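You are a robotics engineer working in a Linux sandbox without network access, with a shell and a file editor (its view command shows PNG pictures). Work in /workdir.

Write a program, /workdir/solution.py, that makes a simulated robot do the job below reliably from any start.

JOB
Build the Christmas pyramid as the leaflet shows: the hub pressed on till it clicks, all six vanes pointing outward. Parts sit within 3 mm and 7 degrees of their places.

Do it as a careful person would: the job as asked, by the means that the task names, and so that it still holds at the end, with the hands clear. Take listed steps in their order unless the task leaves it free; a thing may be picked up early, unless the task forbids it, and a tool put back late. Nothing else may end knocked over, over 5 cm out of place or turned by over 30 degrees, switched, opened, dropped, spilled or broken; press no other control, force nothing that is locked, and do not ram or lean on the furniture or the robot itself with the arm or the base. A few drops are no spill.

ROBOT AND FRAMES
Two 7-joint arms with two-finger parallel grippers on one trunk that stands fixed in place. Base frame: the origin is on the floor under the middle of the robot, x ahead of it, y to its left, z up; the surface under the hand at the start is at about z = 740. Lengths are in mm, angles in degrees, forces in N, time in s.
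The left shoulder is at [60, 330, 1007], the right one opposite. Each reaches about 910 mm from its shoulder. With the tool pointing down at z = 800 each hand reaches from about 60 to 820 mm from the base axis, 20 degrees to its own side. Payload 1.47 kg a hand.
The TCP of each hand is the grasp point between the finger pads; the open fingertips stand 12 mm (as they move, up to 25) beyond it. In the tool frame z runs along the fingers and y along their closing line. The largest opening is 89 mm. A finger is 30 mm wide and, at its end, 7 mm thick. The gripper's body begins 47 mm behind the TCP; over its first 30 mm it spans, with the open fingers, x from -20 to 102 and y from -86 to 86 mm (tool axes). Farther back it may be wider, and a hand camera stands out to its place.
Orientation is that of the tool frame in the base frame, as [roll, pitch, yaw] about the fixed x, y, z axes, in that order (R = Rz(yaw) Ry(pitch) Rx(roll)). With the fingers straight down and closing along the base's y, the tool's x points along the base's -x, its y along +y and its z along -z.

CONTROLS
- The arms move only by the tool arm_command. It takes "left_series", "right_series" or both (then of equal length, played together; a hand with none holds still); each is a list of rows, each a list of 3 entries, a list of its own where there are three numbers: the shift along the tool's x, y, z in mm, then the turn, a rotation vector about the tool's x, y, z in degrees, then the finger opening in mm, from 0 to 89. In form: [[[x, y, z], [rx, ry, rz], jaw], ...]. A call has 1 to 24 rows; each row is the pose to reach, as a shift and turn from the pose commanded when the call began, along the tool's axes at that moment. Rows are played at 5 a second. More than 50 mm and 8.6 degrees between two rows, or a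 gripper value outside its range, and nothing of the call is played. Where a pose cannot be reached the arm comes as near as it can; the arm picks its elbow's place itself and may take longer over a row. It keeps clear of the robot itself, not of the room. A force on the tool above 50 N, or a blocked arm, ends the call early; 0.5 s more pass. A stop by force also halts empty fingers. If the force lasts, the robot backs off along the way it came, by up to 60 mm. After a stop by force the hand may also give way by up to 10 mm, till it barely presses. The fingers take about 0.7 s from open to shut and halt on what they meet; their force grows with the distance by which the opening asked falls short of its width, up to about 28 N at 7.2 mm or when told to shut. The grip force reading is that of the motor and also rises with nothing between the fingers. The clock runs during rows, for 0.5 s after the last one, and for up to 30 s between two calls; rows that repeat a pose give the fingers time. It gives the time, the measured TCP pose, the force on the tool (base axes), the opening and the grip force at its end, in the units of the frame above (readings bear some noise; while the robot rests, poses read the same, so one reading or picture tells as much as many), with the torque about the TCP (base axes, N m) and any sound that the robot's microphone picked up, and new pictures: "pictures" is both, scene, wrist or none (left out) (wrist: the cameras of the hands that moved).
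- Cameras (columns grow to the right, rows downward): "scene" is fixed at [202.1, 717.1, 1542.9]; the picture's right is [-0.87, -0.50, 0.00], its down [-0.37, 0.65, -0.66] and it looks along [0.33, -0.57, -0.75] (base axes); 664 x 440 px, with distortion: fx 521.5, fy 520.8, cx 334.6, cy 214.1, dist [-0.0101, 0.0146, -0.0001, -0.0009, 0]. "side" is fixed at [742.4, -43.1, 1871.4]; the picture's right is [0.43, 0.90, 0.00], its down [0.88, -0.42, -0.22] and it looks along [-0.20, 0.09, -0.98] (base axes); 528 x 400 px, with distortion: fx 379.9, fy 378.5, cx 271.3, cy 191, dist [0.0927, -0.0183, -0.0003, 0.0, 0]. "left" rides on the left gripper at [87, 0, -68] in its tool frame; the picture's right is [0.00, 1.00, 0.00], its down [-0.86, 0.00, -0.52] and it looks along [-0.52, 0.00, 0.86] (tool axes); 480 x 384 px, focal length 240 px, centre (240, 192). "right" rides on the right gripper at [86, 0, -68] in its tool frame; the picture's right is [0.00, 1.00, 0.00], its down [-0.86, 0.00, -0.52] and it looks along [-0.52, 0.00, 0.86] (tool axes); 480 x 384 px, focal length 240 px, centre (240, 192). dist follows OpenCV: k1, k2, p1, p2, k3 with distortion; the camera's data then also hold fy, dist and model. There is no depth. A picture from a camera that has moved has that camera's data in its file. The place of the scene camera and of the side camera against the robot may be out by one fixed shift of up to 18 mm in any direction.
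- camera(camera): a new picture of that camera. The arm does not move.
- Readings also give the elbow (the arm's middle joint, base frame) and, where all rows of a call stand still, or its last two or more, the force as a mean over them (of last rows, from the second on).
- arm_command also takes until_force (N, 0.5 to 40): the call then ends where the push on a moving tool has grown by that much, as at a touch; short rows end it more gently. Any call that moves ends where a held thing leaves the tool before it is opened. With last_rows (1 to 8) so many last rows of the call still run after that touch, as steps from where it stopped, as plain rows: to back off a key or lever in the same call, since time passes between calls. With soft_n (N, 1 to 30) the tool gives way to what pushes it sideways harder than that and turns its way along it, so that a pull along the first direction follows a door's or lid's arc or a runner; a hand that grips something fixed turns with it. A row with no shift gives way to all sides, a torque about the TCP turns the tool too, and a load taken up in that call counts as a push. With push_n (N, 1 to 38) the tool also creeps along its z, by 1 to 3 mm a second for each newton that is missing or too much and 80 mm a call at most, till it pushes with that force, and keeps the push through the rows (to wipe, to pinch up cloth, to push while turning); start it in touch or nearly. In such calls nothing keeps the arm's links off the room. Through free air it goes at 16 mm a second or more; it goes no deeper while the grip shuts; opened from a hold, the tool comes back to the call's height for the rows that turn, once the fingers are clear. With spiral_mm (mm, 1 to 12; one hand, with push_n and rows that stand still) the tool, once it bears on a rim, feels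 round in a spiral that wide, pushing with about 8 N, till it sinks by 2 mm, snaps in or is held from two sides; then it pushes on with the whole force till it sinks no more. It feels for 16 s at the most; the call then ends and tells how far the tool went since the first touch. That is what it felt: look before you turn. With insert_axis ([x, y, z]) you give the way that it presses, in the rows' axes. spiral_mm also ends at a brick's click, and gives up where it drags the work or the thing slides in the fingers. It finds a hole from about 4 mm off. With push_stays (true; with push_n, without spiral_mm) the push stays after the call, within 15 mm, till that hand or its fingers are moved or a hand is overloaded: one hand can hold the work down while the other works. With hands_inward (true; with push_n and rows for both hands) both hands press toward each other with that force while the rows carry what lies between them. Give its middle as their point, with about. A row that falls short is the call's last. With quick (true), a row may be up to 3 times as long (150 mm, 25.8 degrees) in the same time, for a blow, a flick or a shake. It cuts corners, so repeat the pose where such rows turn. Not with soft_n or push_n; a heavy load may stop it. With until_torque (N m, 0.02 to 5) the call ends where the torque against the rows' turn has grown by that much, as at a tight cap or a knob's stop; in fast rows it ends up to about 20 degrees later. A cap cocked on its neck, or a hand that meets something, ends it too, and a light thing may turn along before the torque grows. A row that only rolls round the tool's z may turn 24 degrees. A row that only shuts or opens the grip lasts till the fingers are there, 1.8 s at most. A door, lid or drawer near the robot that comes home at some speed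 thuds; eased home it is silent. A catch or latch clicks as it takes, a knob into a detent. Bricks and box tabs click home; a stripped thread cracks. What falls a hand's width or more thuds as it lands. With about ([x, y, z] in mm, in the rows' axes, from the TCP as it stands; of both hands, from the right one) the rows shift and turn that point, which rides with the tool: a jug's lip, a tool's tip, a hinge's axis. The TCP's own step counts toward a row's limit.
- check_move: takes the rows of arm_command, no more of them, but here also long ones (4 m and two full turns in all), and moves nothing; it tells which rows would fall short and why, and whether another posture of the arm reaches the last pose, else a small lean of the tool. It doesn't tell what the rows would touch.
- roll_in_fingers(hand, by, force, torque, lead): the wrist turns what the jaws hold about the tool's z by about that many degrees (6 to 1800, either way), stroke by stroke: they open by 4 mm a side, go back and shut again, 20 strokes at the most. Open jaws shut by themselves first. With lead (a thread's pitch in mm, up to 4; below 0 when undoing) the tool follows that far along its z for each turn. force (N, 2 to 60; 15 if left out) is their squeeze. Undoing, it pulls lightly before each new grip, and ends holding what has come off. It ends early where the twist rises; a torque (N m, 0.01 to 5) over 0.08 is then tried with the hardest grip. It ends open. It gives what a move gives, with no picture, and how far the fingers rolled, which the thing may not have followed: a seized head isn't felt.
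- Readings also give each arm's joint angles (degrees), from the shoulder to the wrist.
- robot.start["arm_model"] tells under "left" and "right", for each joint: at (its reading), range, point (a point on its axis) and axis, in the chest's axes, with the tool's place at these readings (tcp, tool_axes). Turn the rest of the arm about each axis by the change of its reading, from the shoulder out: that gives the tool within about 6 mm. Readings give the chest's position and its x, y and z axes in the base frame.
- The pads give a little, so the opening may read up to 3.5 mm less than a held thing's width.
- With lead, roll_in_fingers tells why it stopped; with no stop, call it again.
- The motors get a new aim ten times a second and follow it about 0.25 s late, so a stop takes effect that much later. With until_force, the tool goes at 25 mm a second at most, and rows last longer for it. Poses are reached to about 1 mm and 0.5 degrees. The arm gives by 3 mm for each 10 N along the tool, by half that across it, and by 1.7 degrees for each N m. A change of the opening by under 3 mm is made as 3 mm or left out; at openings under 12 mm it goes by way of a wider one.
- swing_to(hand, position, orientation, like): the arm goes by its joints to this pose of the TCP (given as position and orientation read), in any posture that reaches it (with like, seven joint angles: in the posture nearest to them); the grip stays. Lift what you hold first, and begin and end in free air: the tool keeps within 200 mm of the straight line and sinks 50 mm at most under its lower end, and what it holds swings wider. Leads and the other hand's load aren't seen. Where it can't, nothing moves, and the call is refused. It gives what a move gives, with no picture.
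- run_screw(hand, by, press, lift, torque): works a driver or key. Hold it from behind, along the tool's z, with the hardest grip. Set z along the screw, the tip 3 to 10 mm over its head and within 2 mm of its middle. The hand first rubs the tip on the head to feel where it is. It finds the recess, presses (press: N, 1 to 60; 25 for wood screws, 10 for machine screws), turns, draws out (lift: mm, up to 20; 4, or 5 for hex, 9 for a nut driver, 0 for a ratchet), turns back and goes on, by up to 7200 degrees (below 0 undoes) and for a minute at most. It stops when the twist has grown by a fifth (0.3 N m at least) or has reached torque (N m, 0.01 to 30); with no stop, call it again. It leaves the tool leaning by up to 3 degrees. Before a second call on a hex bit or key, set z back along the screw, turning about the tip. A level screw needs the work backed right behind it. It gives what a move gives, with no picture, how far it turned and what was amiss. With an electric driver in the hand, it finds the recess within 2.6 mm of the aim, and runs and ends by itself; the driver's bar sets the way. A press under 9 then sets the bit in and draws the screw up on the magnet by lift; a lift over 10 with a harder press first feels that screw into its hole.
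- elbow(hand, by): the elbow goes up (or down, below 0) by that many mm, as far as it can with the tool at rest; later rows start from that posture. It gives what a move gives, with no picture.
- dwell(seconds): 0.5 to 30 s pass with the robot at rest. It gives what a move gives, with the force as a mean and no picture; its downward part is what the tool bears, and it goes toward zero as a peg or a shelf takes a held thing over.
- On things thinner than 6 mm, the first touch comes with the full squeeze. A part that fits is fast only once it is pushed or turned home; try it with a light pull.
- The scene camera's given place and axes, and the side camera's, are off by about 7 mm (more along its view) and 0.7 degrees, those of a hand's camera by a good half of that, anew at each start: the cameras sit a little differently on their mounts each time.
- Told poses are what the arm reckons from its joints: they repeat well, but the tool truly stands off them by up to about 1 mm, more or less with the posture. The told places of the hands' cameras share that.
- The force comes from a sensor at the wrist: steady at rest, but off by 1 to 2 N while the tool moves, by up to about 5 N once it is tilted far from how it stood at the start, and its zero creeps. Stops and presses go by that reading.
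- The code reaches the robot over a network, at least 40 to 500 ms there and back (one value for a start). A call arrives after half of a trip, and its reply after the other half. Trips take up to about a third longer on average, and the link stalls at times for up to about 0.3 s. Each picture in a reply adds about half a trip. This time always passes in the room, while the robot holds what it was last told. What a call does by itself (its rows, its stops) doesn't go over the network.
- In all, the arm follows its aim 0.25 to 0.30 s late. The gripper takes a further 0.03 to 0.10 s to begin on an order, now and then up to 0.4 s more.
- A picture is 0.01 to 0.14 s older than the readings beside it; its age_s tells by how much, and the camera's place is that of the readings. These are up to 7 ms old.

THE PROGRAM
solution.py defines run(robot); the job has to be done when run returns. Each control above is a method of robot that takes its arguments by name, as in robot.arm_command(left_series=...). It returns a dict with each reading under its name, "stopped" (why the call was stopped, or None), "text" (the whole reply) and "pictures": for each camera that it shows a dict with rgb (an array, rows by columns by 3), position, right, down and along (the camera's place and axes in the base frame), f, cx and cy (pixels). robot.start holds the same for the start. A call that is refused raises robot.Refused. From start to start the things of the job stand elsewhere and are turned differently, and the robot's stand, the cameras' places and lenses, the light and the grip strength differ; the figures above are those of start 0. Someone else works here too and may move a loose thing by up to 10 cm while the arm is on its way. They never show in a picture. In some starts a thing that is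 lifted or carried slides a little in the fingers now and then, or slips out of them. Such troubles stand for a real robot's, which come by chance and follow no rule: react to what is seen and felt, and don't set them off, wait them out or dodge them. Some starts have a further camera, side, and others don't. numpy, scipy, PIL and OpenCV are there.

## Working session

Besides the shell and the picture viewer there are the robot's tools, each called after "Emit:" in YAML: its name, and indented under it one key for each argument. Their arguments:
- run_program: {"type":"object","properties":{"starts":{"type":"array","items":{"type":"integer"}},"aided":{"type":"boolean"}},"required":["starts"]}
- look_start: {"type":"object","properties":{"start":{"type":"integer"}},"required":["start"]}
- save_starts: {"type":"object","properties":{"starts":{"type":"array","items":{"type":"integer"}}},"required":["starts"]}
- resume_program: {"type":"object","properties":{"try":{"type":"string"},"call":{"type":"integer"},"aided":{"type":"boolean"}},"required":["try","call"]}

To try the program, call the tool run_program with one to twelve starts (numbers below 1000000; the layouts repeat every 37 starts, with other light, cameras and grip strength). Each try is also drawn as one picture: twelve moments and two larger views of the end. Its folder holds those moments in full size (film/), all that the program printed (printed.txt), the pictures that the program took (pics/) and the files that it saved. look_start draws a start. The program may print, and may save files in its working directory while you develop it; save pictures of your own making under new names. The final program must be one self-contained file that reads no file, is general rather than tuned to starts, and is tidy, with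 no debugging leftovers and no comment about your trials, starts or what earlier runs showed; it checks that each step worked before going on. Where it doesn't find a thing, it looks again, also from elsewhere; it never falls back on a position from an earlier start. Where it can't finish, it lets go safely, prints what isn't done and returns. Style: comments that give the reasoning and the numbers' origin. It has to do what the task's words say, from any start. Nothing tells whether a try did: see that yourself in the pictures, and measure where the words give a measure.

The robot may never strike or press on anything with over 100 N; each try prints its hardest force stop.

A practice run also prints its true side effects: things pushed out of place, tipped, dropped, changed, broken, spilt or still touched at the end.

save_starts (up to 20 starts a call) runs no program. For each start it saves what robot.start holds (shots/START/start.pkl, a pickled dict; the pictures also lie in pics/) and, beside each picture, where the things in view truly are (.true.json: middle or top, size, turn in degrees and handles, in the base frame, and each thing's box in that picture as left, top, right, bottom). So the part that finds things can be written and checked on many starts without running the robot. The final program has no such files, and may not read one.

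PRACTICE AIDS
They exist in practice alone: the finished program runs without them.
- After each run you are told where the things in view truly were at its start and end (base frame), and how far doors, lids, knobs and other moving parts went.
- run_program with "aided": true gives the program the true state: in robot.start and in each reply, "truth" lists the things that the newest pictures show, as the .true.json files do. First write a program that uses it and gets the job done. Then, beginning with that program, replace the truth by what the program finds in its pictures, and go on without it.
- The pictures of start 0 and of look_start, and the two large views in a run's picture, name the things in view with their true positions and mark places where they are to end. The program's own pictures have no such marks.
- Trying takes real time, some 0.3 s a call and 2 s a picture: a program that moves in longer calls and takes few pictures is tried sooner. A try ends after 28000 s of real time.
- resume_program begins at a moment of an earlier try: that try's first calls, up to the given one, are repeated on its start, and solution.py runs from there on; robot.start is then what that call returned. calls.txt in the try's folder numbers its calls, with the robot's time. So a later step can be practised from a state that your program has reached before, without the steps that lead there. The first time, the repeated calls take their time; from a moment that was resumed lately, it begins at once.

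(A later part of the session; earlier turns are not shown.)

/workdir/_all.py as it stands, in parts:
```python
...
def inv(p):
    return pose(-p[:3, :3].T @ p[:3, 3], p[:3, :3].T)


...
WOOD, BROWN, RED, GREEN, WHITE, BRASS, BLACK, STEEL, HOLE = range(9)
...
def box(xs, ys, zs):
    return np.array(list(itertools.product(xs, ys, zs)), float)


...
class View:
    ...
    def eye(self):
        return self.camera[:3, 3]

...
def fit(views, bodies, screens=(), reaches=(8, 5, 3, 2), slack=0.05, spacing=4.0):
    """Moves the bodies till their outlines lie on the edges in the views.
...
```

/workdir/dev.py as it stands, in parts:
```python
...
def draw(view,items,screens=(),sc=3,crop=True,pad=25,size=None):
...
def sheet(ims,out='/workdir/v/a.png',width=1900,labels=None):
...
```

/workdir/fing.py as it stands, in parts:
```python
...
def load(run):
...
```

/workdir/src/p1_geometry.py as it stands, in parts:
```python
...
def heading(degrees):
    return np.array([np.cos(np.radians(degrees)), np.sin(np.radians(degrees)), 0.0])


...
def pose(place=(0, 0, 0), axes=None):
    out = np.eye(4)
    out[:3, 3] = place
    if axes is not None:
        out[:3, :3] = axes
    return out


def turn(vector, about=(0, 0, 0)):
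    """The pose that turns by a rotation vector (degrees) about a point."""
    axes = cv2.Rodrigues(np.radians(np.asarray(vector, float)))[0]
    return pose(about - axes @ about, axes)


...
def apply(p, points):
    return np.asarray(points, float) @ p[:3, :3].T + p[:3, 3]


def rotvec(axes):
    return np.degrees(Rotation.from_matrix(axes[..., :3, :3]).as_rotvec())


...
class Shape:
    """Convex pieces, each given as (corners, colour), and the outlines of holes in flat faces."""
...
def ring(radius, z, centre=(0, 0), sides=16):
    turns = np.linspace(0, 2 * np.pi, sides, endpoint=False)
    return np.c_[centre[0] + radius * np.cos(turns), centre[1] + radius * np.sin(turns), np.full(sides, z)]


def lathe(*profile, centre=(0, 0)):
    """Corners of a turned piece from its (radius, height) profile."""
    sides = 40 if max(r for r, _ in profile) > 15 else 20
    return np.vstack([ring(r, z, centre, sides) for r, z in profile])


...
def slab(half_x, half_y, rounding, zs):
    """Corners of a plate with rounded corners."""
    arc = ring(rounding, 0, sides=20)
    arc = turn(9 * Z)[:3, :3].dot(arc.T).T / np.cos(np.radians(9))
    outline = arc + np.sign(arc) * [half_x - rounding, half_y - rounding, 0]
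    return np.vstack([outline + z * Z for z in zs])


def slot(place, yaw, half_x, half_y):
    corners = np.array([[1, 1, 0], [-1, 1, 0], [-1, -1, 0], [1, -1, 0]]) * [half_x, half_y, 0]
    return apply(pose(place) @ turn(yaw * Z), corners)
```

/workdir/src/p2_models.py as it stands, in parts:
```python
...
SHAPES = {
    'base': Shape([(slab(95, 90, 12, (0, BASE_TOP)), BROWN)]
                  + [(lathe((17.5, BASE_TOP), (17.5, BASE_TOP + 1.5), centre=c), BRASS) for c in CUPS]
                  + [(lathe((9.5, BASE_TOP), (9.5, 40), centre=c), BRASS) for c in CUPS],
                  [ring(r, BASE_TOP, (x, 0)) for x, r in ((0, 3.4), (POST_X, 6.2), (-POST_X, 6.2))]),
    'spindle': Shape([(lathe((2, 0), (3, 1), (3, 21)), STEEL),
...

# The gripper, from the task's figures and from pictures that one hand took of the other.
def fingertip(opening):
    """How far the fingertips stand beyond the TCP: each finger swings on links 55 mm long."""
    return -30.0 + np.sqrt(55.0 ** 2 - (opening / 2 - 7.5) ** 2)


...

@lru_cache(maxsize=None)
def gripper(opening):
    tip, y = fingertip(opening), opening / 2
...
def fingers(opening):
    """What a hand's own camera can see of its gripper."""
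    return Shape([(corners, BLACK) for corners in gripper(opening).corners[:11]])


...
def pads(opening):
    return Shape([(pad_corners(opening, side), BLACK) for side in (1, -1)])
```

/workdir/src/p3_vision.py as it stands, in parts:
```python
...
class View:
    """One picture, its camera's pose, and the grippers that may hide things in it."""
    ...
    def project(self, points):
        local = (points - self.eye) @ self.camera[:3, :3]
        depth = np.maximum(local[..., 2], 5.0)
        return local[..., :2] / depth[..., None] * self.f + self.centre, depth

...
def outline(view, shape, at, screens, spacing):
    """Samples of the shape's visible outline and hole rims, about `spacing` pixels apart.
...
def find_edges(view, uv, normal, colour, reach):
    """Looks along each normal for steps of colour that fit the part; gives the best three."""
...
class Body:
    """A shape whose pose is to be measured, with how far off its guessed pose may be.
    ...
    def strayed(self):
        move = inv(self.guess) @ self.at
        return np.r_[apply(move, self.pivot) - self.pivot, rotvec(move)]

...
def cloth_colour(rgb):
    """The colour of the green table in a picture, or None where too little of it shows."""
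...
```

View /workdir/v/a.png

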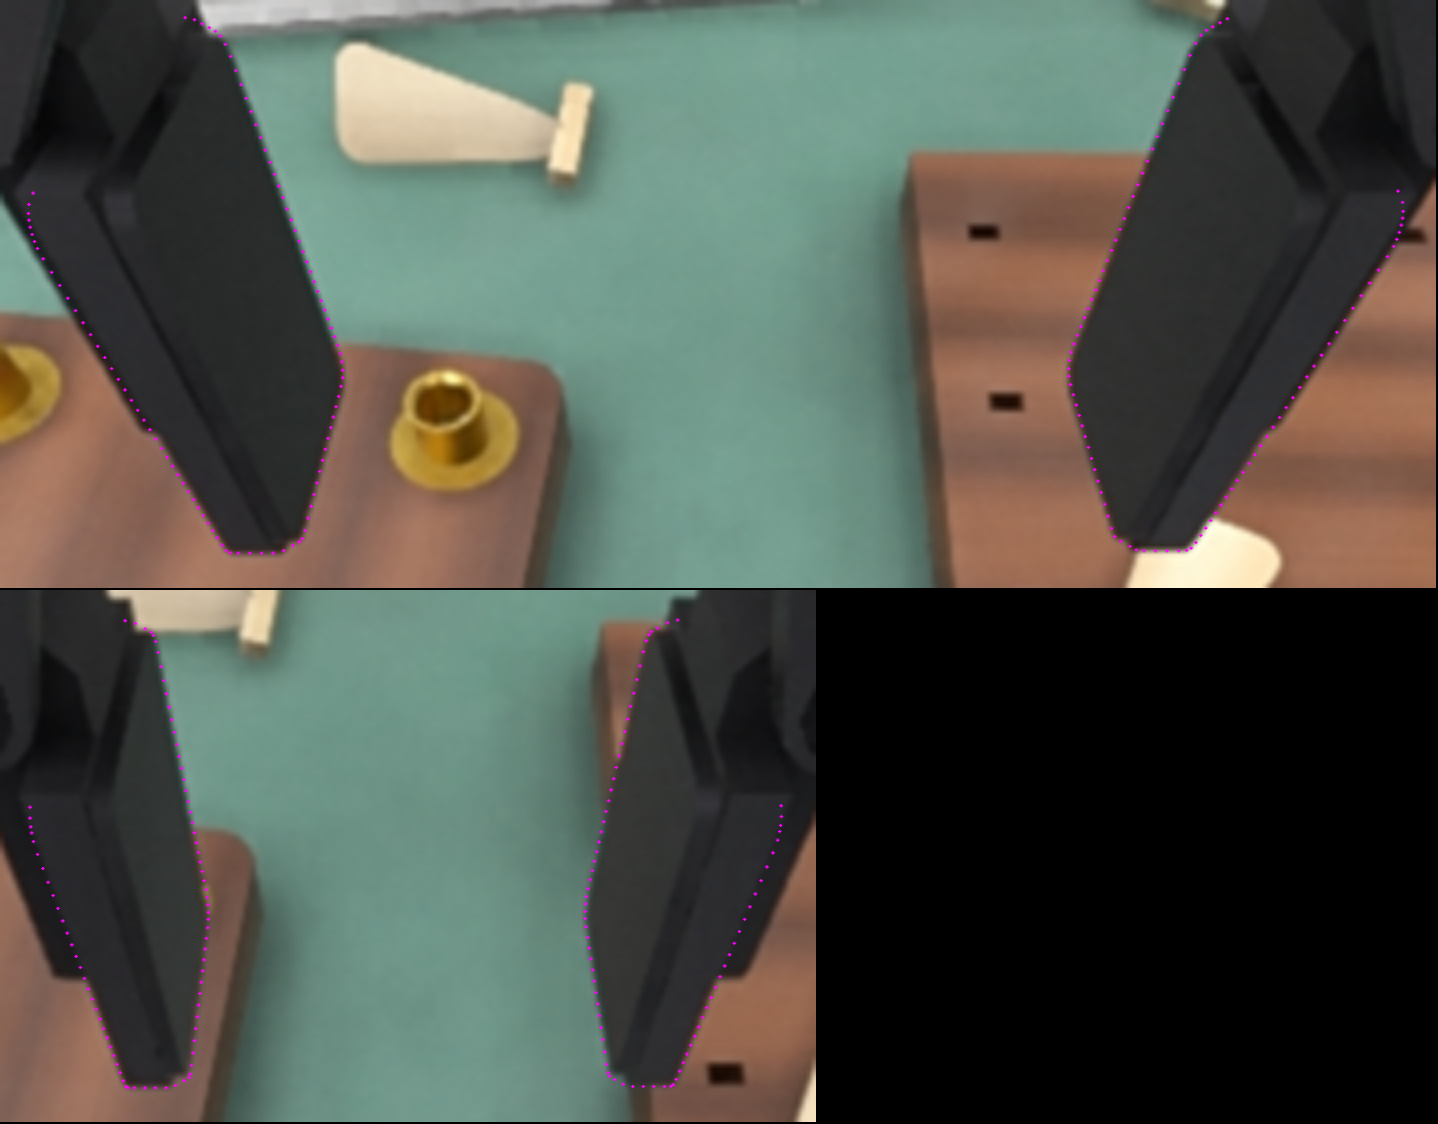

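```bash
cd /workdir; cat > tune.py <<'E'
from dev import *
def tune(make,par,data,iters=5,sig=1.0,reach=2.5,fixed=()):
    """make(par,view)->Shape ; data: list of (views, Body)"""
    names=[k for k in par if k not in fixed];p0=dict(par);par=dict(par)
    for it in range(iters):
        cache={}
        def sh(k,v):
            key=(k,getattr(v,'w',0))
            if key not in cache:
                q=dict(par)
                if k: q[k]+=.15
                cache[key]=make(q,v)
            return cache[key]
        n=len(names);H=np.zeros((n,n));g=np.zeros(n);allr=[]
        for views,b in data:
            b.shape_in=lambda v:sh(None,v)
            fit(views,[b],reaches=(6,4,3,2) if it==0 else (3,2),slack=getattr(b,'slack',.05))
            J=[];r=[];W=[]
            for vi,v in enumerate(views):
                pts,nr,c,w=outline(v,sh(None,v),b.at,v.screens,3)
                if not len(pts): continue
                uv,depth=v.project(apply(b.at,pts));pl,wo=find_edges(v,uv,nr,c,3)
                tr=wo/(1+(pl/1.)**2)**2;k=tr.argmax(1);e=np.arange(len(k));pl=pl[e,k];tr=np.minimum(tr[e,k],1)
                pull=np.c_[nr*v.f,-(nr*(uv-v.centre)).sum(1)]/depth[:,None]@v.camera[:3,:3].T;loc=pull@b.at[:3,:3]
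                cols=[]
                for nm in names:
                    q,n2,c2,_=outline(v,sh(nm,v),b.at,[],1);u2=v.project(apply(b.at,q))[0]
                    d,i=cKDTree(np.c_[u2,n2*6]).query(np.c_[uv,nr*6]);cols.append(np.where(d<2,((u2[i]-uv)*n2[i]).sum(1)/.15,0))
                S=np.zeros((len(pts),3*len(views)));S[:,3*vi:3*vi+3]=pull
                J.append(np.c_[np.array(cols).T,loc,np.radians(np.cross(pts-b.pivot,loc)),S]);r.append(pl);W.append(w*tr/.5**2)
            J,r,W=map(np.concatenate,(J,r,W));allr.append(np.abs(r[W>.5]))
            A=(J.T*W)@J;bb=(J.T*W)@r
            A[n:,n:]+=np.diag(np.r_[b.doubt,[getattr(b,'slack',.05)]*(3*len(views))]**-2.);bb[n:n+6]-=b.strayed()/b.doubt**2
            K=A[:n,n:]@np.linalg.inv(A[n:,n:]);H+=A[:n,:n]-K@A[n:,:n];g+=bb[:n]-K@bb[n:]
        H+=np.eye(n)/sig**2;g-=np.array([par[k]-p0[k] for k in names])/sig**2
        d=np.linalg.solve(H,g)
        for k,x in zip(names,d): par[k]+=x
    sd=np.sqrt(np.diag(np.linalg.inv(H)))
    print('mad',np.median(np.concatenate(allr)).round(3),' '.join(f'{k}={par[k]:.2f}±{s:.2f}' for k,s in zip(names,sd)))
    return par
E
cat > t1.py <<'E'
from tune import *
CAL=pickle.load(open('calib.pkl','rb'))
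def make(q,v):
    y=v.w/2*(1+q['ys']/45)+q['y0'];tip=q['z0']+np.sqrt(q['L']**2-(v.w/2-q['c'])**2)-q['L']
    ly=turn(90*X)
    face=apply(ly,slab(q['fx'],18.5,q['fr'],(0,)))+(tip-18.5-q['fz'])*Z
    back=apply(ly,slab(q['bx'],19,q['br'],(0,)))+(tip-19)*Z
    P=[face+y*Y,back+(y+2)*Y,back+(y+q['t'])*Y]
    pl=apply(ly,slab(q['px'],16,4,(0,)))+(tip-q['pz']-16)*Z
    pcs=[np.vstack(P[:1]+[P[0]+2*Y]),np.vstack(P[1:]),np.vstack([pl+(y+6)*Y,pl+(y+q['pt'])*Y])]
    return Shape([(c*[1,s,1],BLACK) for s in(1,-1) for c in pcs])
data=[]
for run,(S,CT) in CAL.items():
  for side in('left','right'):
    C,t=CT[side];vs=[]
    for k,p in S.items():
        if (k.startswith('jaw'+side) and p['arms'][side][2]>10) or k=='cal'+side+'0':
            w=round(p['arms'][side][2],1);v=View(p,pose(t,C),cloth=cloth_colour(p['rgb']));v.w=w;vs.append(v)
            tip=fingertip(w)
            v.screens=[(Shape([(box((-30,30),(s*(w/2-3),s*(w/2+30)),(tip-34,tip-60)),BLACK) for s in(1,-1)]),np.eye(4))]
    data.append((vs,Body(pads(89),np.eye(4),[.5,.5,.5,.1,.1,.15],pivot=(0,0,0))))
par=dict(ys=0,y0=0,z0=25,L=55,c=7.5,fx=15,fr=3,fz=.5,bx=16,br=3,t=7,px=9,pz=9.5,pt=13.5)
par=tune(make,par,data,iters=6,sig=2)
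for vs,b in data:
    b.doubt=np.array([5,5,5,.4,.4,.4]);b.shape_in=lambda v:make(par,v);fit(vs,[b]);print(b.strayed(),round(b.support,2),np.sqrt(np.diag(b.covariance)))
    o=[]
    for v in vs:
        c=Body(make(par,v),b.at,[5,5,5,.01,.01,.01],pivot=(0,0,0));fit([v],[c],reaches=(3,2));o.append(f'{v.w}:{c.strayed()[:3]}')
    print('   ',*o)
E
python3 t1.py
```

```text
mad 0.086 ys=0.17±0.07 y0=0.06±0.02 z0=25.75±0.12 L=54.25±0.14 c=9.10±0.09 fx=14.78±0.05 fr=3.31±0.13 fz=1.23±0.09 bx=15.97±0.07 br=4.24±0.19 t=6.84±0.04 px=8.13±0.13 pz=9.60±0.13 pt=13.62±0.08
[-0.21  0.71  0.37  0.22  0.01 -0.28] 0.99 [0.04 0.05 0.07 0.1  0.2  0.09]
    89.0:[-0.02 -0.    0.05] 89.0:[ 0.01 -0.   -0.01] 70.1:[-0.08 -0.    0.04] 49.9:[ 0.2   0.01 -0.33] 30.1:[-0.01  0.01  0.01] 14.1:[-0.07 -0.    0.15]
[-0.58  0.33 -0.05 -0.02 -0.05 -0.11] 0.99 [0.05 0.05 0.08 0.12 0.24 0.11]
    89.0:[ 0.02 -0.    0.01] 89.0:[ 0.   -0.    0.05] 70.1:[-0.1   0.    0.09] 49.9:[ 0.23 -0.   -0.35] 30.1:[-0.    0.   -0.02] 14.1:[ 0.01  0.02 -0.08]
[ 0.31  0.17 -0.7  -0.06 -0.12  0.23] 0.99 [0.04 0.04 0.06 0.09 0.2  0.09]
    88.8:[ 0.02 -0.   -0.04] 88.8:[ 0.03  0.   -0.03] 69.9:[-0.05  0.    0.04] 50.0:[-0.13 -0.01  0.11] 30.0:[ 0.04 -0.01 -0.01] 14.1:[-0.06  0.01  0.2 ]
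[ 0.06 -0.18  0.07 -0.08 -0.16  0.01] 1.0 [0.04 0.04 0.06 0.09 0.21 0.09]
    88.8:[ 0.   -0.01  0.03] 88.8:[ 0.02  0.01 -0.04] 69.9:[-0.01 -0.   -0.01] 50.0:[-0.09  0.    0.06] 30.0:[ 0.1   0.01 -0.07] 14.1:[-0.09  0.01  0.12]
[-0.68 -0.43 -0.93  0.07 -0.15 -0.03] 1.0 [0.06 0.06 0.08 0.12 0.26 0.12]
    88.7:[ 0.02 -0.   -0.06] 60.0:[-0.13  0.    0.24] 29.9:[ 0.15 -0.   -0.17]
[ 0.19  0.44  0.93  0.06 -0.13 -0.1 ] 1.0 [0.06 0.06 0.09 0.13 0.27 0.12]
    88.7:[ 0.04  0.   -0.07] 60.0:[-0.18  0.01  0.32] 29.9:[ 0.17 -0.01 -0.22]
```

```bash
cd /workdir; python3 - <<'E'
s=open('src/p2_models.py').read()
a=s.index('# The gripper, from');b=s.index('@lru_cache(maxsize=None)\ndef gripper')
s=s[:a]+'''# The gripper, from the task's figures and from pictures that the hands took of their fingers.
def fingertip(opening):
    """How far the fingertips stand beyond the TCP: each finger swings on links 54 mm long."""
    return -28.5 + np.sqrt(54.25 ** 2 - (opening / 2 - 9.1) ** 2)


def finger_pieces(opening):
    """One finger's rubber pad, the plate under the pad, and the bracket behind that."""
    tip, y = fingertip(opening), opening * 0.502 + 0.06
    return [apply(pose((0, y, tip - short - half_z)) @ turn(-90 * X), slab(half_x, half_z, rounding, ys))
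            for half_x, half_z, rounding, short, ys in ((14.8, 18.5, 3.3, 1.2, (0, 2)),
                                                        (16.0, 19.0, 4.2, 0.0, (2, 6.85)),
                                                        (8.1, 16.0, 4.0, 9.6, (6, 13.6)))]


def both_sides(pieces):
    return [corners * [1, side, 1] for side in (1, -1) for corners in pieces]


@lru_cache(maxsize=None)
def pads(opening):
    return Shape([(corners, BLACK) for corners in both_sides(finger_pieces(opening))])


def link_pieces(opening):
    """One finger's knuckle with its inner link, and the two legs of its outer link."""
    tip, y = fingertip(opening), opening / 2
    knuckle = box((-14.5, 14.5), (y + 2, y + 19), (tip - 53, tip - 38))
    elbow = box((-7.5, 7.5), (y + 28, min(y + 53, 62 + 0.55 * y)), (tip - 80, tip - 63))
    return [np.vstack([knuckle, box((-14.5, 14.5), (13, 27), (-75,))]),
            np.vstack([knuckle * [0.52, 1, 1], elbow]),
            np.vstack([elbow, box((-7.5, 7.5), (35,), (-100, -80))])]


@lru_cache(maxsize=None)
def links(opening):
    return Shape([(corners, BLACK) for corners in both_sides(link_pieces(opening))])


# The gripper's housing and flange, the box on its back, the camera's strut, and the camera.
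HOUSING = Shape([(np.vstack([box((-20, 20), (-46, 46), (-45,)), box((-28, 28), (-51, 51), (-90,)),
                             box((-38, 38), (-42, 42), (-150, -190))]), WHITE),
                 (box((-58, -25), (-15, 15), (-121, -80)), BLACK),
                 (np.vstack([box((35,), (-6, 6), (-127, -113)), box((86,), (-6, 6), (-95, -82))]), BLACK),
                 (apply(pose((93, 0, -81)) @ turn(-31 * Y), box((-15, 15), (-15, 15), (-15, 15))), BLACK)])


'''
open('src/p2_models.py','w').write(s)
E
cat > data.py <<'E'
from tune import *
CAL=pickle.load(open('calib.pkl','rb'))
S3=pickle.load(open('runs/003_start0/shots.pkl','rb'))
MOUNT={}
for run,(S,CT) in CAL.items():
  for side in('left','right'):
    C,t=CT[side];vs=[]
    for k,p in S.items():
        if (k.startswith('jaw'+side) and p['arms'][side][2]>10) or k=='cal'+side+'0':
            w=round(p['arms'][side][2],1);v=View(p,pose(t,C),cloth=cloth_colour(p['rgb']));v.w=w;vs.append(v);v.screens=[(links(w),np.eye(4))]
    b=Body(pads(89),np.eye(4),[5,5,5,.3,.3,.3]);b.shape_in=lambda v:pads(v.w);fit(vs,[b]);MOUNT[run,side]=inv(b.at)@pose(t,C)
def V(run,k):
    if run=='003':
        p=S3[k];side='right' if k[0] in 'hvd' else 'left';T=pose(p['tp'],p['tR']);M=MOUNT['004_start0',side];scr=[(pads(89),T),(links(89),T)]
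    else:
        p=CAL[run][0][k];side=p['side'];T=pose(*p['arms'][side][:2]);M=MOUNT[run,side];scr=[]
        for s,a in p['arms'].items():
            t=pose(*a[:2]);w=round(a[2]);scr+=[(pads(w),t),(links(w),t)]+([(HOUSING,t)] if s!=side else [])
    c=cloth_colour(p['rgb']);v=View(p,T@M,scr,c if c is not None else np.array([125,160,145.]));v.p=p
    return v
E
cat > t1.py <<'E'
from data import *
ims=[]
def go(name,make,par,data,**kw):
    for vs,b in data: b.slack=.4
    par=tune(make,par,data,**kw)
    for vs,b in data: print('  ',name,b.at[:3,3],rotvec(b.at),round(b.support,2))
    vs,b=data[0]
    for v in vs[:3]: ims.append(draw(v,[(make(par,v),b.at)],size=310,pad=8))
def mkv(q,v):
    B=pose((0,0,q['bz']))@turn(q['pitch']*5*X);tip=q['tip'];r=q['r'];w=q['wide']
    e=[(4,q['root'])]+[(tip-r+r*np.sin(a),w-r+r*np.cos(a)) for a in np.radians([-9,15,40,65,90])]
    return Shape([(np.vstack([box((-q['sx'],q['sx']),(-q['sy'],q['sy']),(q['ch'],q['len'])),box((q['c']-q['sx'],q['sx']-q['c']),(q['c']-q['sy'],q['sy']-q['c']),(0,))]),WOOD),(apply(B,[(x,s*y,z) for x,y in e for s in(1,-1) for z in(q['th'],-q['th'])]),WOOD)])
def lying(c,yaw,s):
    return pose(c)@turn(yaw*Z)@turn(-8*Y)@turn(s*86*X)@pose((-36.5,0,-24))
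data=[]
for run,ks,c,yaw in(('005_start46',['va2','va3','va4','va5','va6'],(434,-298,749),76),('005_start9',['va2','va3','va4','va5','va6'],(434,-298,749),76),('003',['v1','v2','v3','hub','hub2'],(426,-116,749),72),('003',['v1','v2','v3','hub','hub2'],(368,-41,749),84)):
    vs=[V(run,k) for k in ks];bs=[]
    for s in(1,-1):
        b=Body(SHAPES['vane'],lying(c,yaw,s),[5,5,5,8,8,8]);fit(vs,[b],reaches=(10,8,5,3,2),slack=.4);bs.append(b)
    print([round(b.support,2) for b in bs]);data.append((vs,max(bs,key=lambda b:b.support)))
go('vane',mkv,dict(bz=28,pitch=6,tip=77.5,r=6,wide=16.5,root=4,sx=4.5,sy=3,len=48,ch=1,c=.9,th=1.25),data)
def mkh(q,v): return Shape([(lathe((q['R'],0),(q['R'],q['h'])),WOOD),(lathe((q['kr'],q['h']),(q['kr'],q['k1']),(q['kt'],q['k2'])),RED)],[slot(q['sc']*heading(a)+q['h']*Z,a,q['sx'],q['sy']) for a in range(0,360,60)])
data=[([V(r,f'hub{k}') for k in range(4)],Body(SHAPES['hub'],pose((369.5,-72,740)),[5,5,.5,.2,.2,8])) for r in('005_start46','005_start9')]
go('hub',mkh,dict(R=31.5,h=24,kr=7,k1=42,kt=3,k2=48,sc=23.5,sx=4.6,sy=3.1),data)
def mkb(q,v):
    h=q['h'];C=[(x*q['cx'],y*q['cy']) for x in(1,-1) for y in(1,-1)]
    return Shape([(slab(q['x'],q['y'],q['r'],(0,h)),BROWN)]+[(lathe((q['fr'],h),(q['fr'],h+q['fh']),centre=c),BRASS) for c in C]+[(lathe((q['tr'],h),(q['tr'],q['th']),centre=c),BRASS) for c in C],[ring(r,h,(x,0)) for x,r in((0,q['h0']),(q['px'],q['h1']),(-q['px'],q['h1']))])
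def cals(r): return [V(r,k) for k in CAL[r][0] if k.startswith('cal')]
data=[([V('003',k) for k in('base','base2','bar','fir')]+cals('004_start0'),Body(SHAPES['base'],pose((608,77,740))@turn(-94*Z),[3,3,.3,.1,.1,2]))]+[(cals(r),Body(SHAPES['base'],pose((485,157,740))@turn(-7*Z),[3,3,.3,.1,.1,2])) for r in('005_start46','005_start9')]
go('base',mkb,dict(h=24,cx=69,cy=63,x=95,y=90,r=12,fr=17.5,fh=1.5,tr=9.5,th=40,h0=3.4,h1=6.2,px=74),data,iters=4)
def mkr(q,v): return Shape([(slab(q['x'],q['y'],q['r'],(0,q['h'])),RED)],[ring(r,q['h'],(x,0)) for x,r in((0,q['h0']),(q['px'],q['h1']),(-q['px'],q['h1']))])
data=[([V('003',k) for k in('bar','fir','v1','v2','v3')]+cals('004_start0'),Body(SHAPES['bar'],pose((423,50,740))@turn(-90*Z),[3,3,.3,.1,.1,2]))]+[(cals(r),Body(SHAPES['bar'],pose((330,128,740))@turn(79*Z),[3,3,.3,.1,.1,2])) for r in('005_start46','005_start9')]
go('bar',mkr,dict(h=16,x=90,y=14,r=6,h0=3.7,h1=4.7,px=74),data,iters=4)
sheet(ims)
E
time python3 t1.py
```

```text
[np.float64(0.62), np.float64(0.68)]
[np.float64(0.63), np.float64(0.69)]
[np.float64(0.57), np.float64(0.66)]
[np.float64(0.44), np.float64(0.66)]
mad 0.3 bz=27.79±0.08 pitch=7.07±0.05 tip=77.86±0.12 r=7.96±0.11 wide=16.72±0.04 root=6.04±0.04 sx=4.39±0.02 sy=2.79±0.05 len=47.71±0.10 ch=1.53±0.29 c=0.75±0.13 th=1.19±0.05
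   vane [ 448.97 -339.33  743.12] [-67.82 -60.58  55.65] 0.95
   vane [ 448.99 -339.29  743.65] [-67.81 -60.69  55.52] 0.94
   vane [ 437.36 -156.95  743.52] [-69.74 -57.45  52.39] 0.89
   vane [388.37 -78.98 742.82] [-64.09 -66.55  61.49] 0.95
mad 0.322 R=31.77±0.05 h=23.34±0.09 kr=7.33±0.05 k1=39.33±0.16 kt=1.71±0.48 k2=45.49±0.47 sc=23.54±0.04 sx=4.61±0.02 sy=3.09±0.01
   hub [369.3  -71.92 739.99] [-0.02  0.08  0.35] 0.97
   hub [369.27 -71.68 740.27] [0.01 0.   0.35] 0.96
mad 0.364 h=21.64±0.06 cx=65.76±0.03 cy=64.20±0.03 x=95.22±0.04 y=90.22±0.04 r=12.12±0.06 fr=16.80±0.02 fh=1.39±0.06 tr=8.78±0.04 th=37.42±0.08 h0=3.16±0.02 h1=6.30±0.01 px=74.32±0.03
   base [607.95  77.08 740.47] [ -0.13   0.09 -93.84] 0.81
   base [484.86 157.01 740.25] [-0.03  0.15 -6.54] 0.86
   base [485.13 156.84 740.51] [ 0.03  0.07 -6.55] 0.85
mad 0.356 h=15.45±0.06 x=89.89±0.05 y=13.87±0.01 r=7.76±0.09 h0=3.54±0.02 h1=4.63±0.01 px=74.12±0.03
   bar [422.99  49.9  739.96] [  0.01   0.05 -89.99] 0.92
   bar [329.28 128.11 739.64] [ 0.01 -0.02 79.36] 0.93
   bar [329.39 128.04 739.75] [-0.03 -0.01 79.36] 0.92
real	0m30.541s
user	0m51.575s
sys	0m1.588s
```

View /workdir/v/a.png

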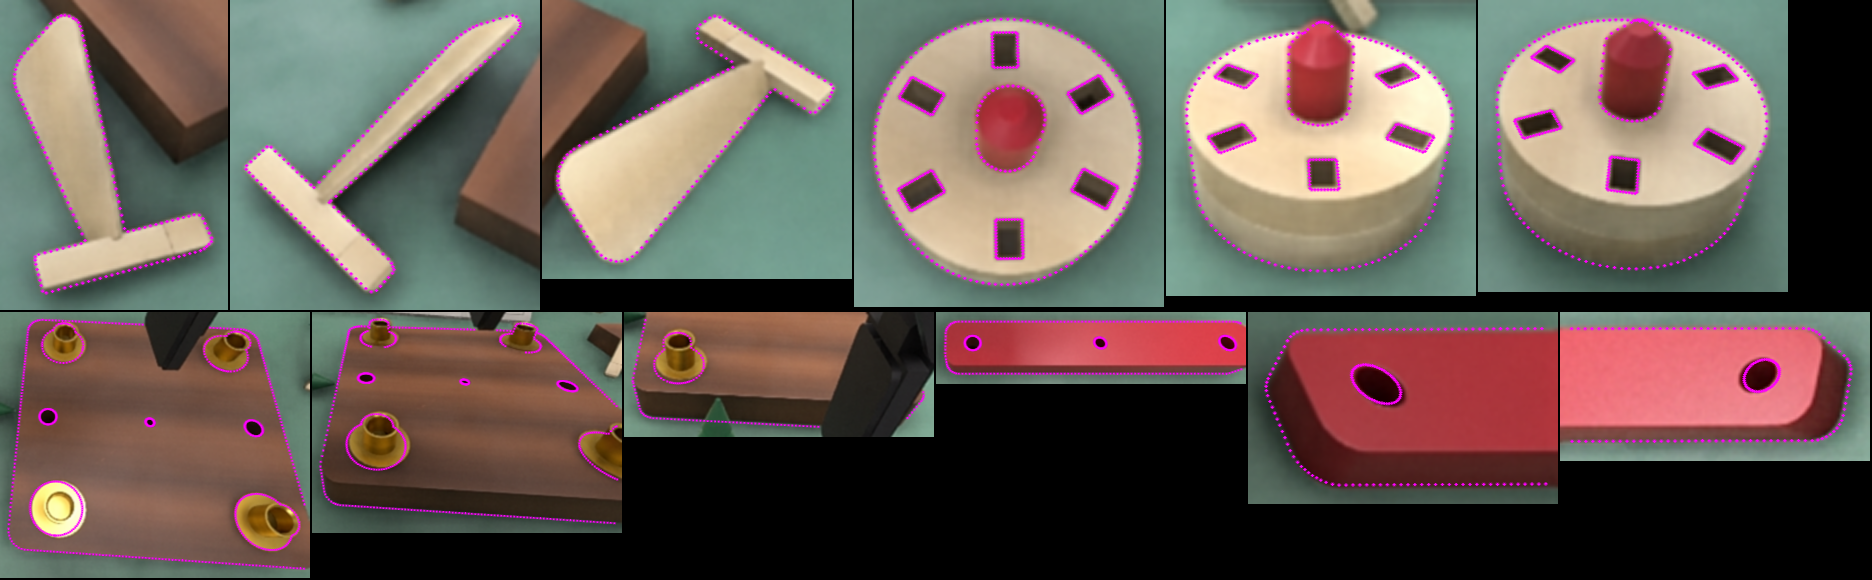

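```bash
cd /workdir; ls; cat src/p0_head.py src/p1_geometry.py
```

```text
_all.py
cal.py
cal2.py
calib.pkl
data.py
dev.py
fing.py
kin0.py
lib0.py
mont.py
pics
rect.py
runs
shots
solution.py
src
start0
t1.py
tr.py
tune.py
v
"""Builds the Christmas pyramid in the leaflet's order with two arms.

Every part has a small model of convex pieces. The same models serve to find the parts in the
hand cameras' pictures, to measure their poses by their edges, and to keep the arms clear of them.
A part is measured, gripped, measured again in the fingers together with the hole that it goes
into (the free hand looks from the side), lowered by feel, and then checked where it sits.

Lengths are in mm, angles in degrees, forces in N. A pose is a 4 x 4 matrix.
"""
import itertools
from functools import lru_cache

import cv2
import numpy as np
from scipy import ndimage
from scipy.spatial import ConvexHull, cKDTree
from scipy.spatial.transform import Rotation


# ---------------------------------------------------------------------------------------------
# Poses
# ---------------------------------------------------------------------------------------------

X, Y, Z = np.eye(3)
TABLE = 740.0  # height of the table top, from the task


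def unit(v):
    v = np.asarray(v, float)
    return v / np.maximum(np.linalg.norm(v, axis=-1, keepdims=True), 1e-12)


def norm(v):
    return np.linalg.norm(v, axis=-1)


def heading(degrees):
    return np.array([np.cos(np.radians(degrees)), np.sin(np.radians(degrees)), 0.0])


def azimuth(v):
    return np.degrees(np.arctan2(v[1], v[0]))


def pose(place=(0, 0, 0), axes=None):
    out = np.eye(4)
    out[:3, 3] = place
    if axes is not None:
        out[:3, :3] = axes
    return out


def turn(vector, about=(0, 0, 0)):
    """The pose that turns by a rotation vector (degrees) about a point."""
    axes = cv2.Rodrigues(np.radians(np.asarray(vector, float)))[0]
    return pose(about - axes @ about, axes)


def turn_onto(a, b, about=(0, 0, 0)):
    """The least turn that brings direction a onto direction b."""
    cross = np.cross(unit(a), unit(b))
    return turn(unit(cross) * np.degrees(np.arctan2(norm(cross), unit(a) @ unit(b))), about)


def frame(place, y, z):
    """The pose with the given z axis, and its y axis as near to the given one as can be."""
    z = unit(z)
    x = unit(np.cross(y, z))
    return pose(place, np.c_[x, np.cross(z, x), z])


def inv(p):
    return pose(-p[:3, :3].T @ p[:3, 3], p[:3, :3].T)


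def apply(p, points):
    return np.asarray(points, float) @ p[:3, :3].T + p[:3, 3]


def rotvec(axes):
    return np.degrees(Rotation.from_matrix(axes[..., :3, :3]).as_rotvec())


def angle(a, b):
    return np.degrees(np.arccos(np.clip(unit(a) @ unit(b), -1, 1)))


def apart(a, b):
    """Distance and angle between two poses."""
    return norm(a[:3, 3] - b[:3, 3]), norm(rotvec(a[:3, :3].T @ b[:3, :3]))


def between(a, b, share):
    out = a @ turn(share * rotvec(a[:3, :3].T @ b[:3, :3]))
    out[:3, 3] = a[:3, 3] + share * (b[:3, 3] - a[:3, 3])
    return out


# ---------------------------------------------------------------------------------------------
# Shapes
# ---------------------------------------------------------------------------------------------

WOOD, BROWN, RED, GREEN, WHITE, BRASS, BLACK, STEEL, HOLE = range(9)


class Shape:
    """Convex pieces, each given as (corners, colour), and the outlines of holes in flat faces."""

    def __init__(self, pieces, holes=()):
        self.corners = [np.asarray(corners, float) for corners, _ in pieces]
        self.colours = np.array([colour for _, colour in pieces])
        self.points = np.vstack(self.corners)
        self.middle = (self.points.min(0) + self.points.max(0)) / 2
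        self.radius = norm(self.points - self.middle).max()
        self.hulls = [ConvexHull(corners) for corners in self.corners]
        planes, edges, self.first_plane = [], [], []
        for k, hull in enumerate(self.hulls):
            faces, face_of = np.unique(hull.equations.round(5), axis=0, return_inverse=True)
            first = sum(map(len, planes))
            self.first_plane.append(first)
            planes.append(faces)
            face_of = face_of.ravel()
            one, corner = np.nonzero(face_of[:, None] < face_of[hull.neighbors])
            ends = [hull.points[hull.simplices[one, (corner + i) % 3]] for i in (1, 2)]
            edges.append((*ends, first + face_of[one], first + face_of[hull.neighbors[one, corner]],
                          np.full(len(one), k)))
        self.planes = np.vstack(planes)
        self.edge_a, self.edge_b, self.face_a, self.face_b, self.piece = map(np.concatenate, zip(*edges))
        self.centres = np.array([corners.mean(0) for corners in self.corners])
        self.holes = list(holes)
        self._skin = None

    def skin(self, spacing=3.0):
        """Points on the surface, close enough that no finger fits between them."""
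        if self._skin is None:
            found = [self.points]
            for hull in self.hulls:
                for a, b, c in hull.points[hull.simplices]:
                    n = int(max(norm(b - a), norm(c - a), norm(c - b)) / spacing * 1.5) + 1
                    u, v = np.nonzero(np.tri(n + 1, dtype=bool)[::-1])
                    found.append(a + np.outer(u / n, b - a) + np.outer(v / n, c - a))
            found = np.vstack(found)
            self._skin = found[np.unique(np.round(found / spacing), axis=0, return_index=True)[1]]
        return self._skin

    def gaps(self, points):
        """Distance of each point from each piece: below 0 inside, never too large outside."""
        return np.maximum.reduceat(points @ self.planes[:, :3].T + self.planes[:, 3], self.first_plane, 1)

    def entries(self, eye, points):
        """Where each ray enters each piece (0 at the eye, 1 at its point); infinite if it misses."""
        rate = (points - eye) @ self.planes[:, :3].T
        rate[np.abs(rate) < 1e-9] = 1e-9
        at = -(self.planes[:, :3] @ eye + self.planes[:, 3]) / rate
        enter = np.maximum.reduceat(np.where(rate < 0, at, -np.inf), self.first_plane, 1)
        leave = np.minimum.reduceat(np.where(rate > 0, at, np.inf), self.first_plane, 1)
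        return np.where((enter < leave) & (leave > 0), enter, np.inf)


def ring(radius, z, centre=(0, 0), sides=16):
    turns = np.linspace(0, 2 * np.pi, sides, endpoint=False)
    return np.c_[centre[0] + radius * np.cos(turns), centre[1] + radius * np.sin(turns), np.full(sides, z)]


def lathe(*profile, centre=(0, 0)):
    """Corners of a turned piece from its (radius, height) profile."""
    sides = 40 if max(r for r, _ in profile) > 15 else 20
    return np.vstack([ring(r, z, centre, sides) for r, z in profile])


def box(xs, ys, zs):
    return np.array(list(itertools.product(xs, ys, zs)), float)


def slab(half_x, half_y, rounding, zs):
    """Corners of a plate with rounded corners."""
    arc = ring(rounding, 0, sides=20)
    arc = turn(9 * Z)[:3, :3].dot(arc.T).T / np.cos(np.radians(9))
    outline = arc + np.sign(arc) * [half_x - rounding, half_y - rounding, 0]
    return np.vstack([outline + z * Z for z in zs])


def slot(place, yaw, half_x, half_y):
    corners = np.array([[1, 1, 0], [-1, 1, 0], [-1, -1, 0], [1, -1, 0]]) * [half_x, half_y, 0]
    return apply(pose(place) @ turn(yaw * Z), corners)
```

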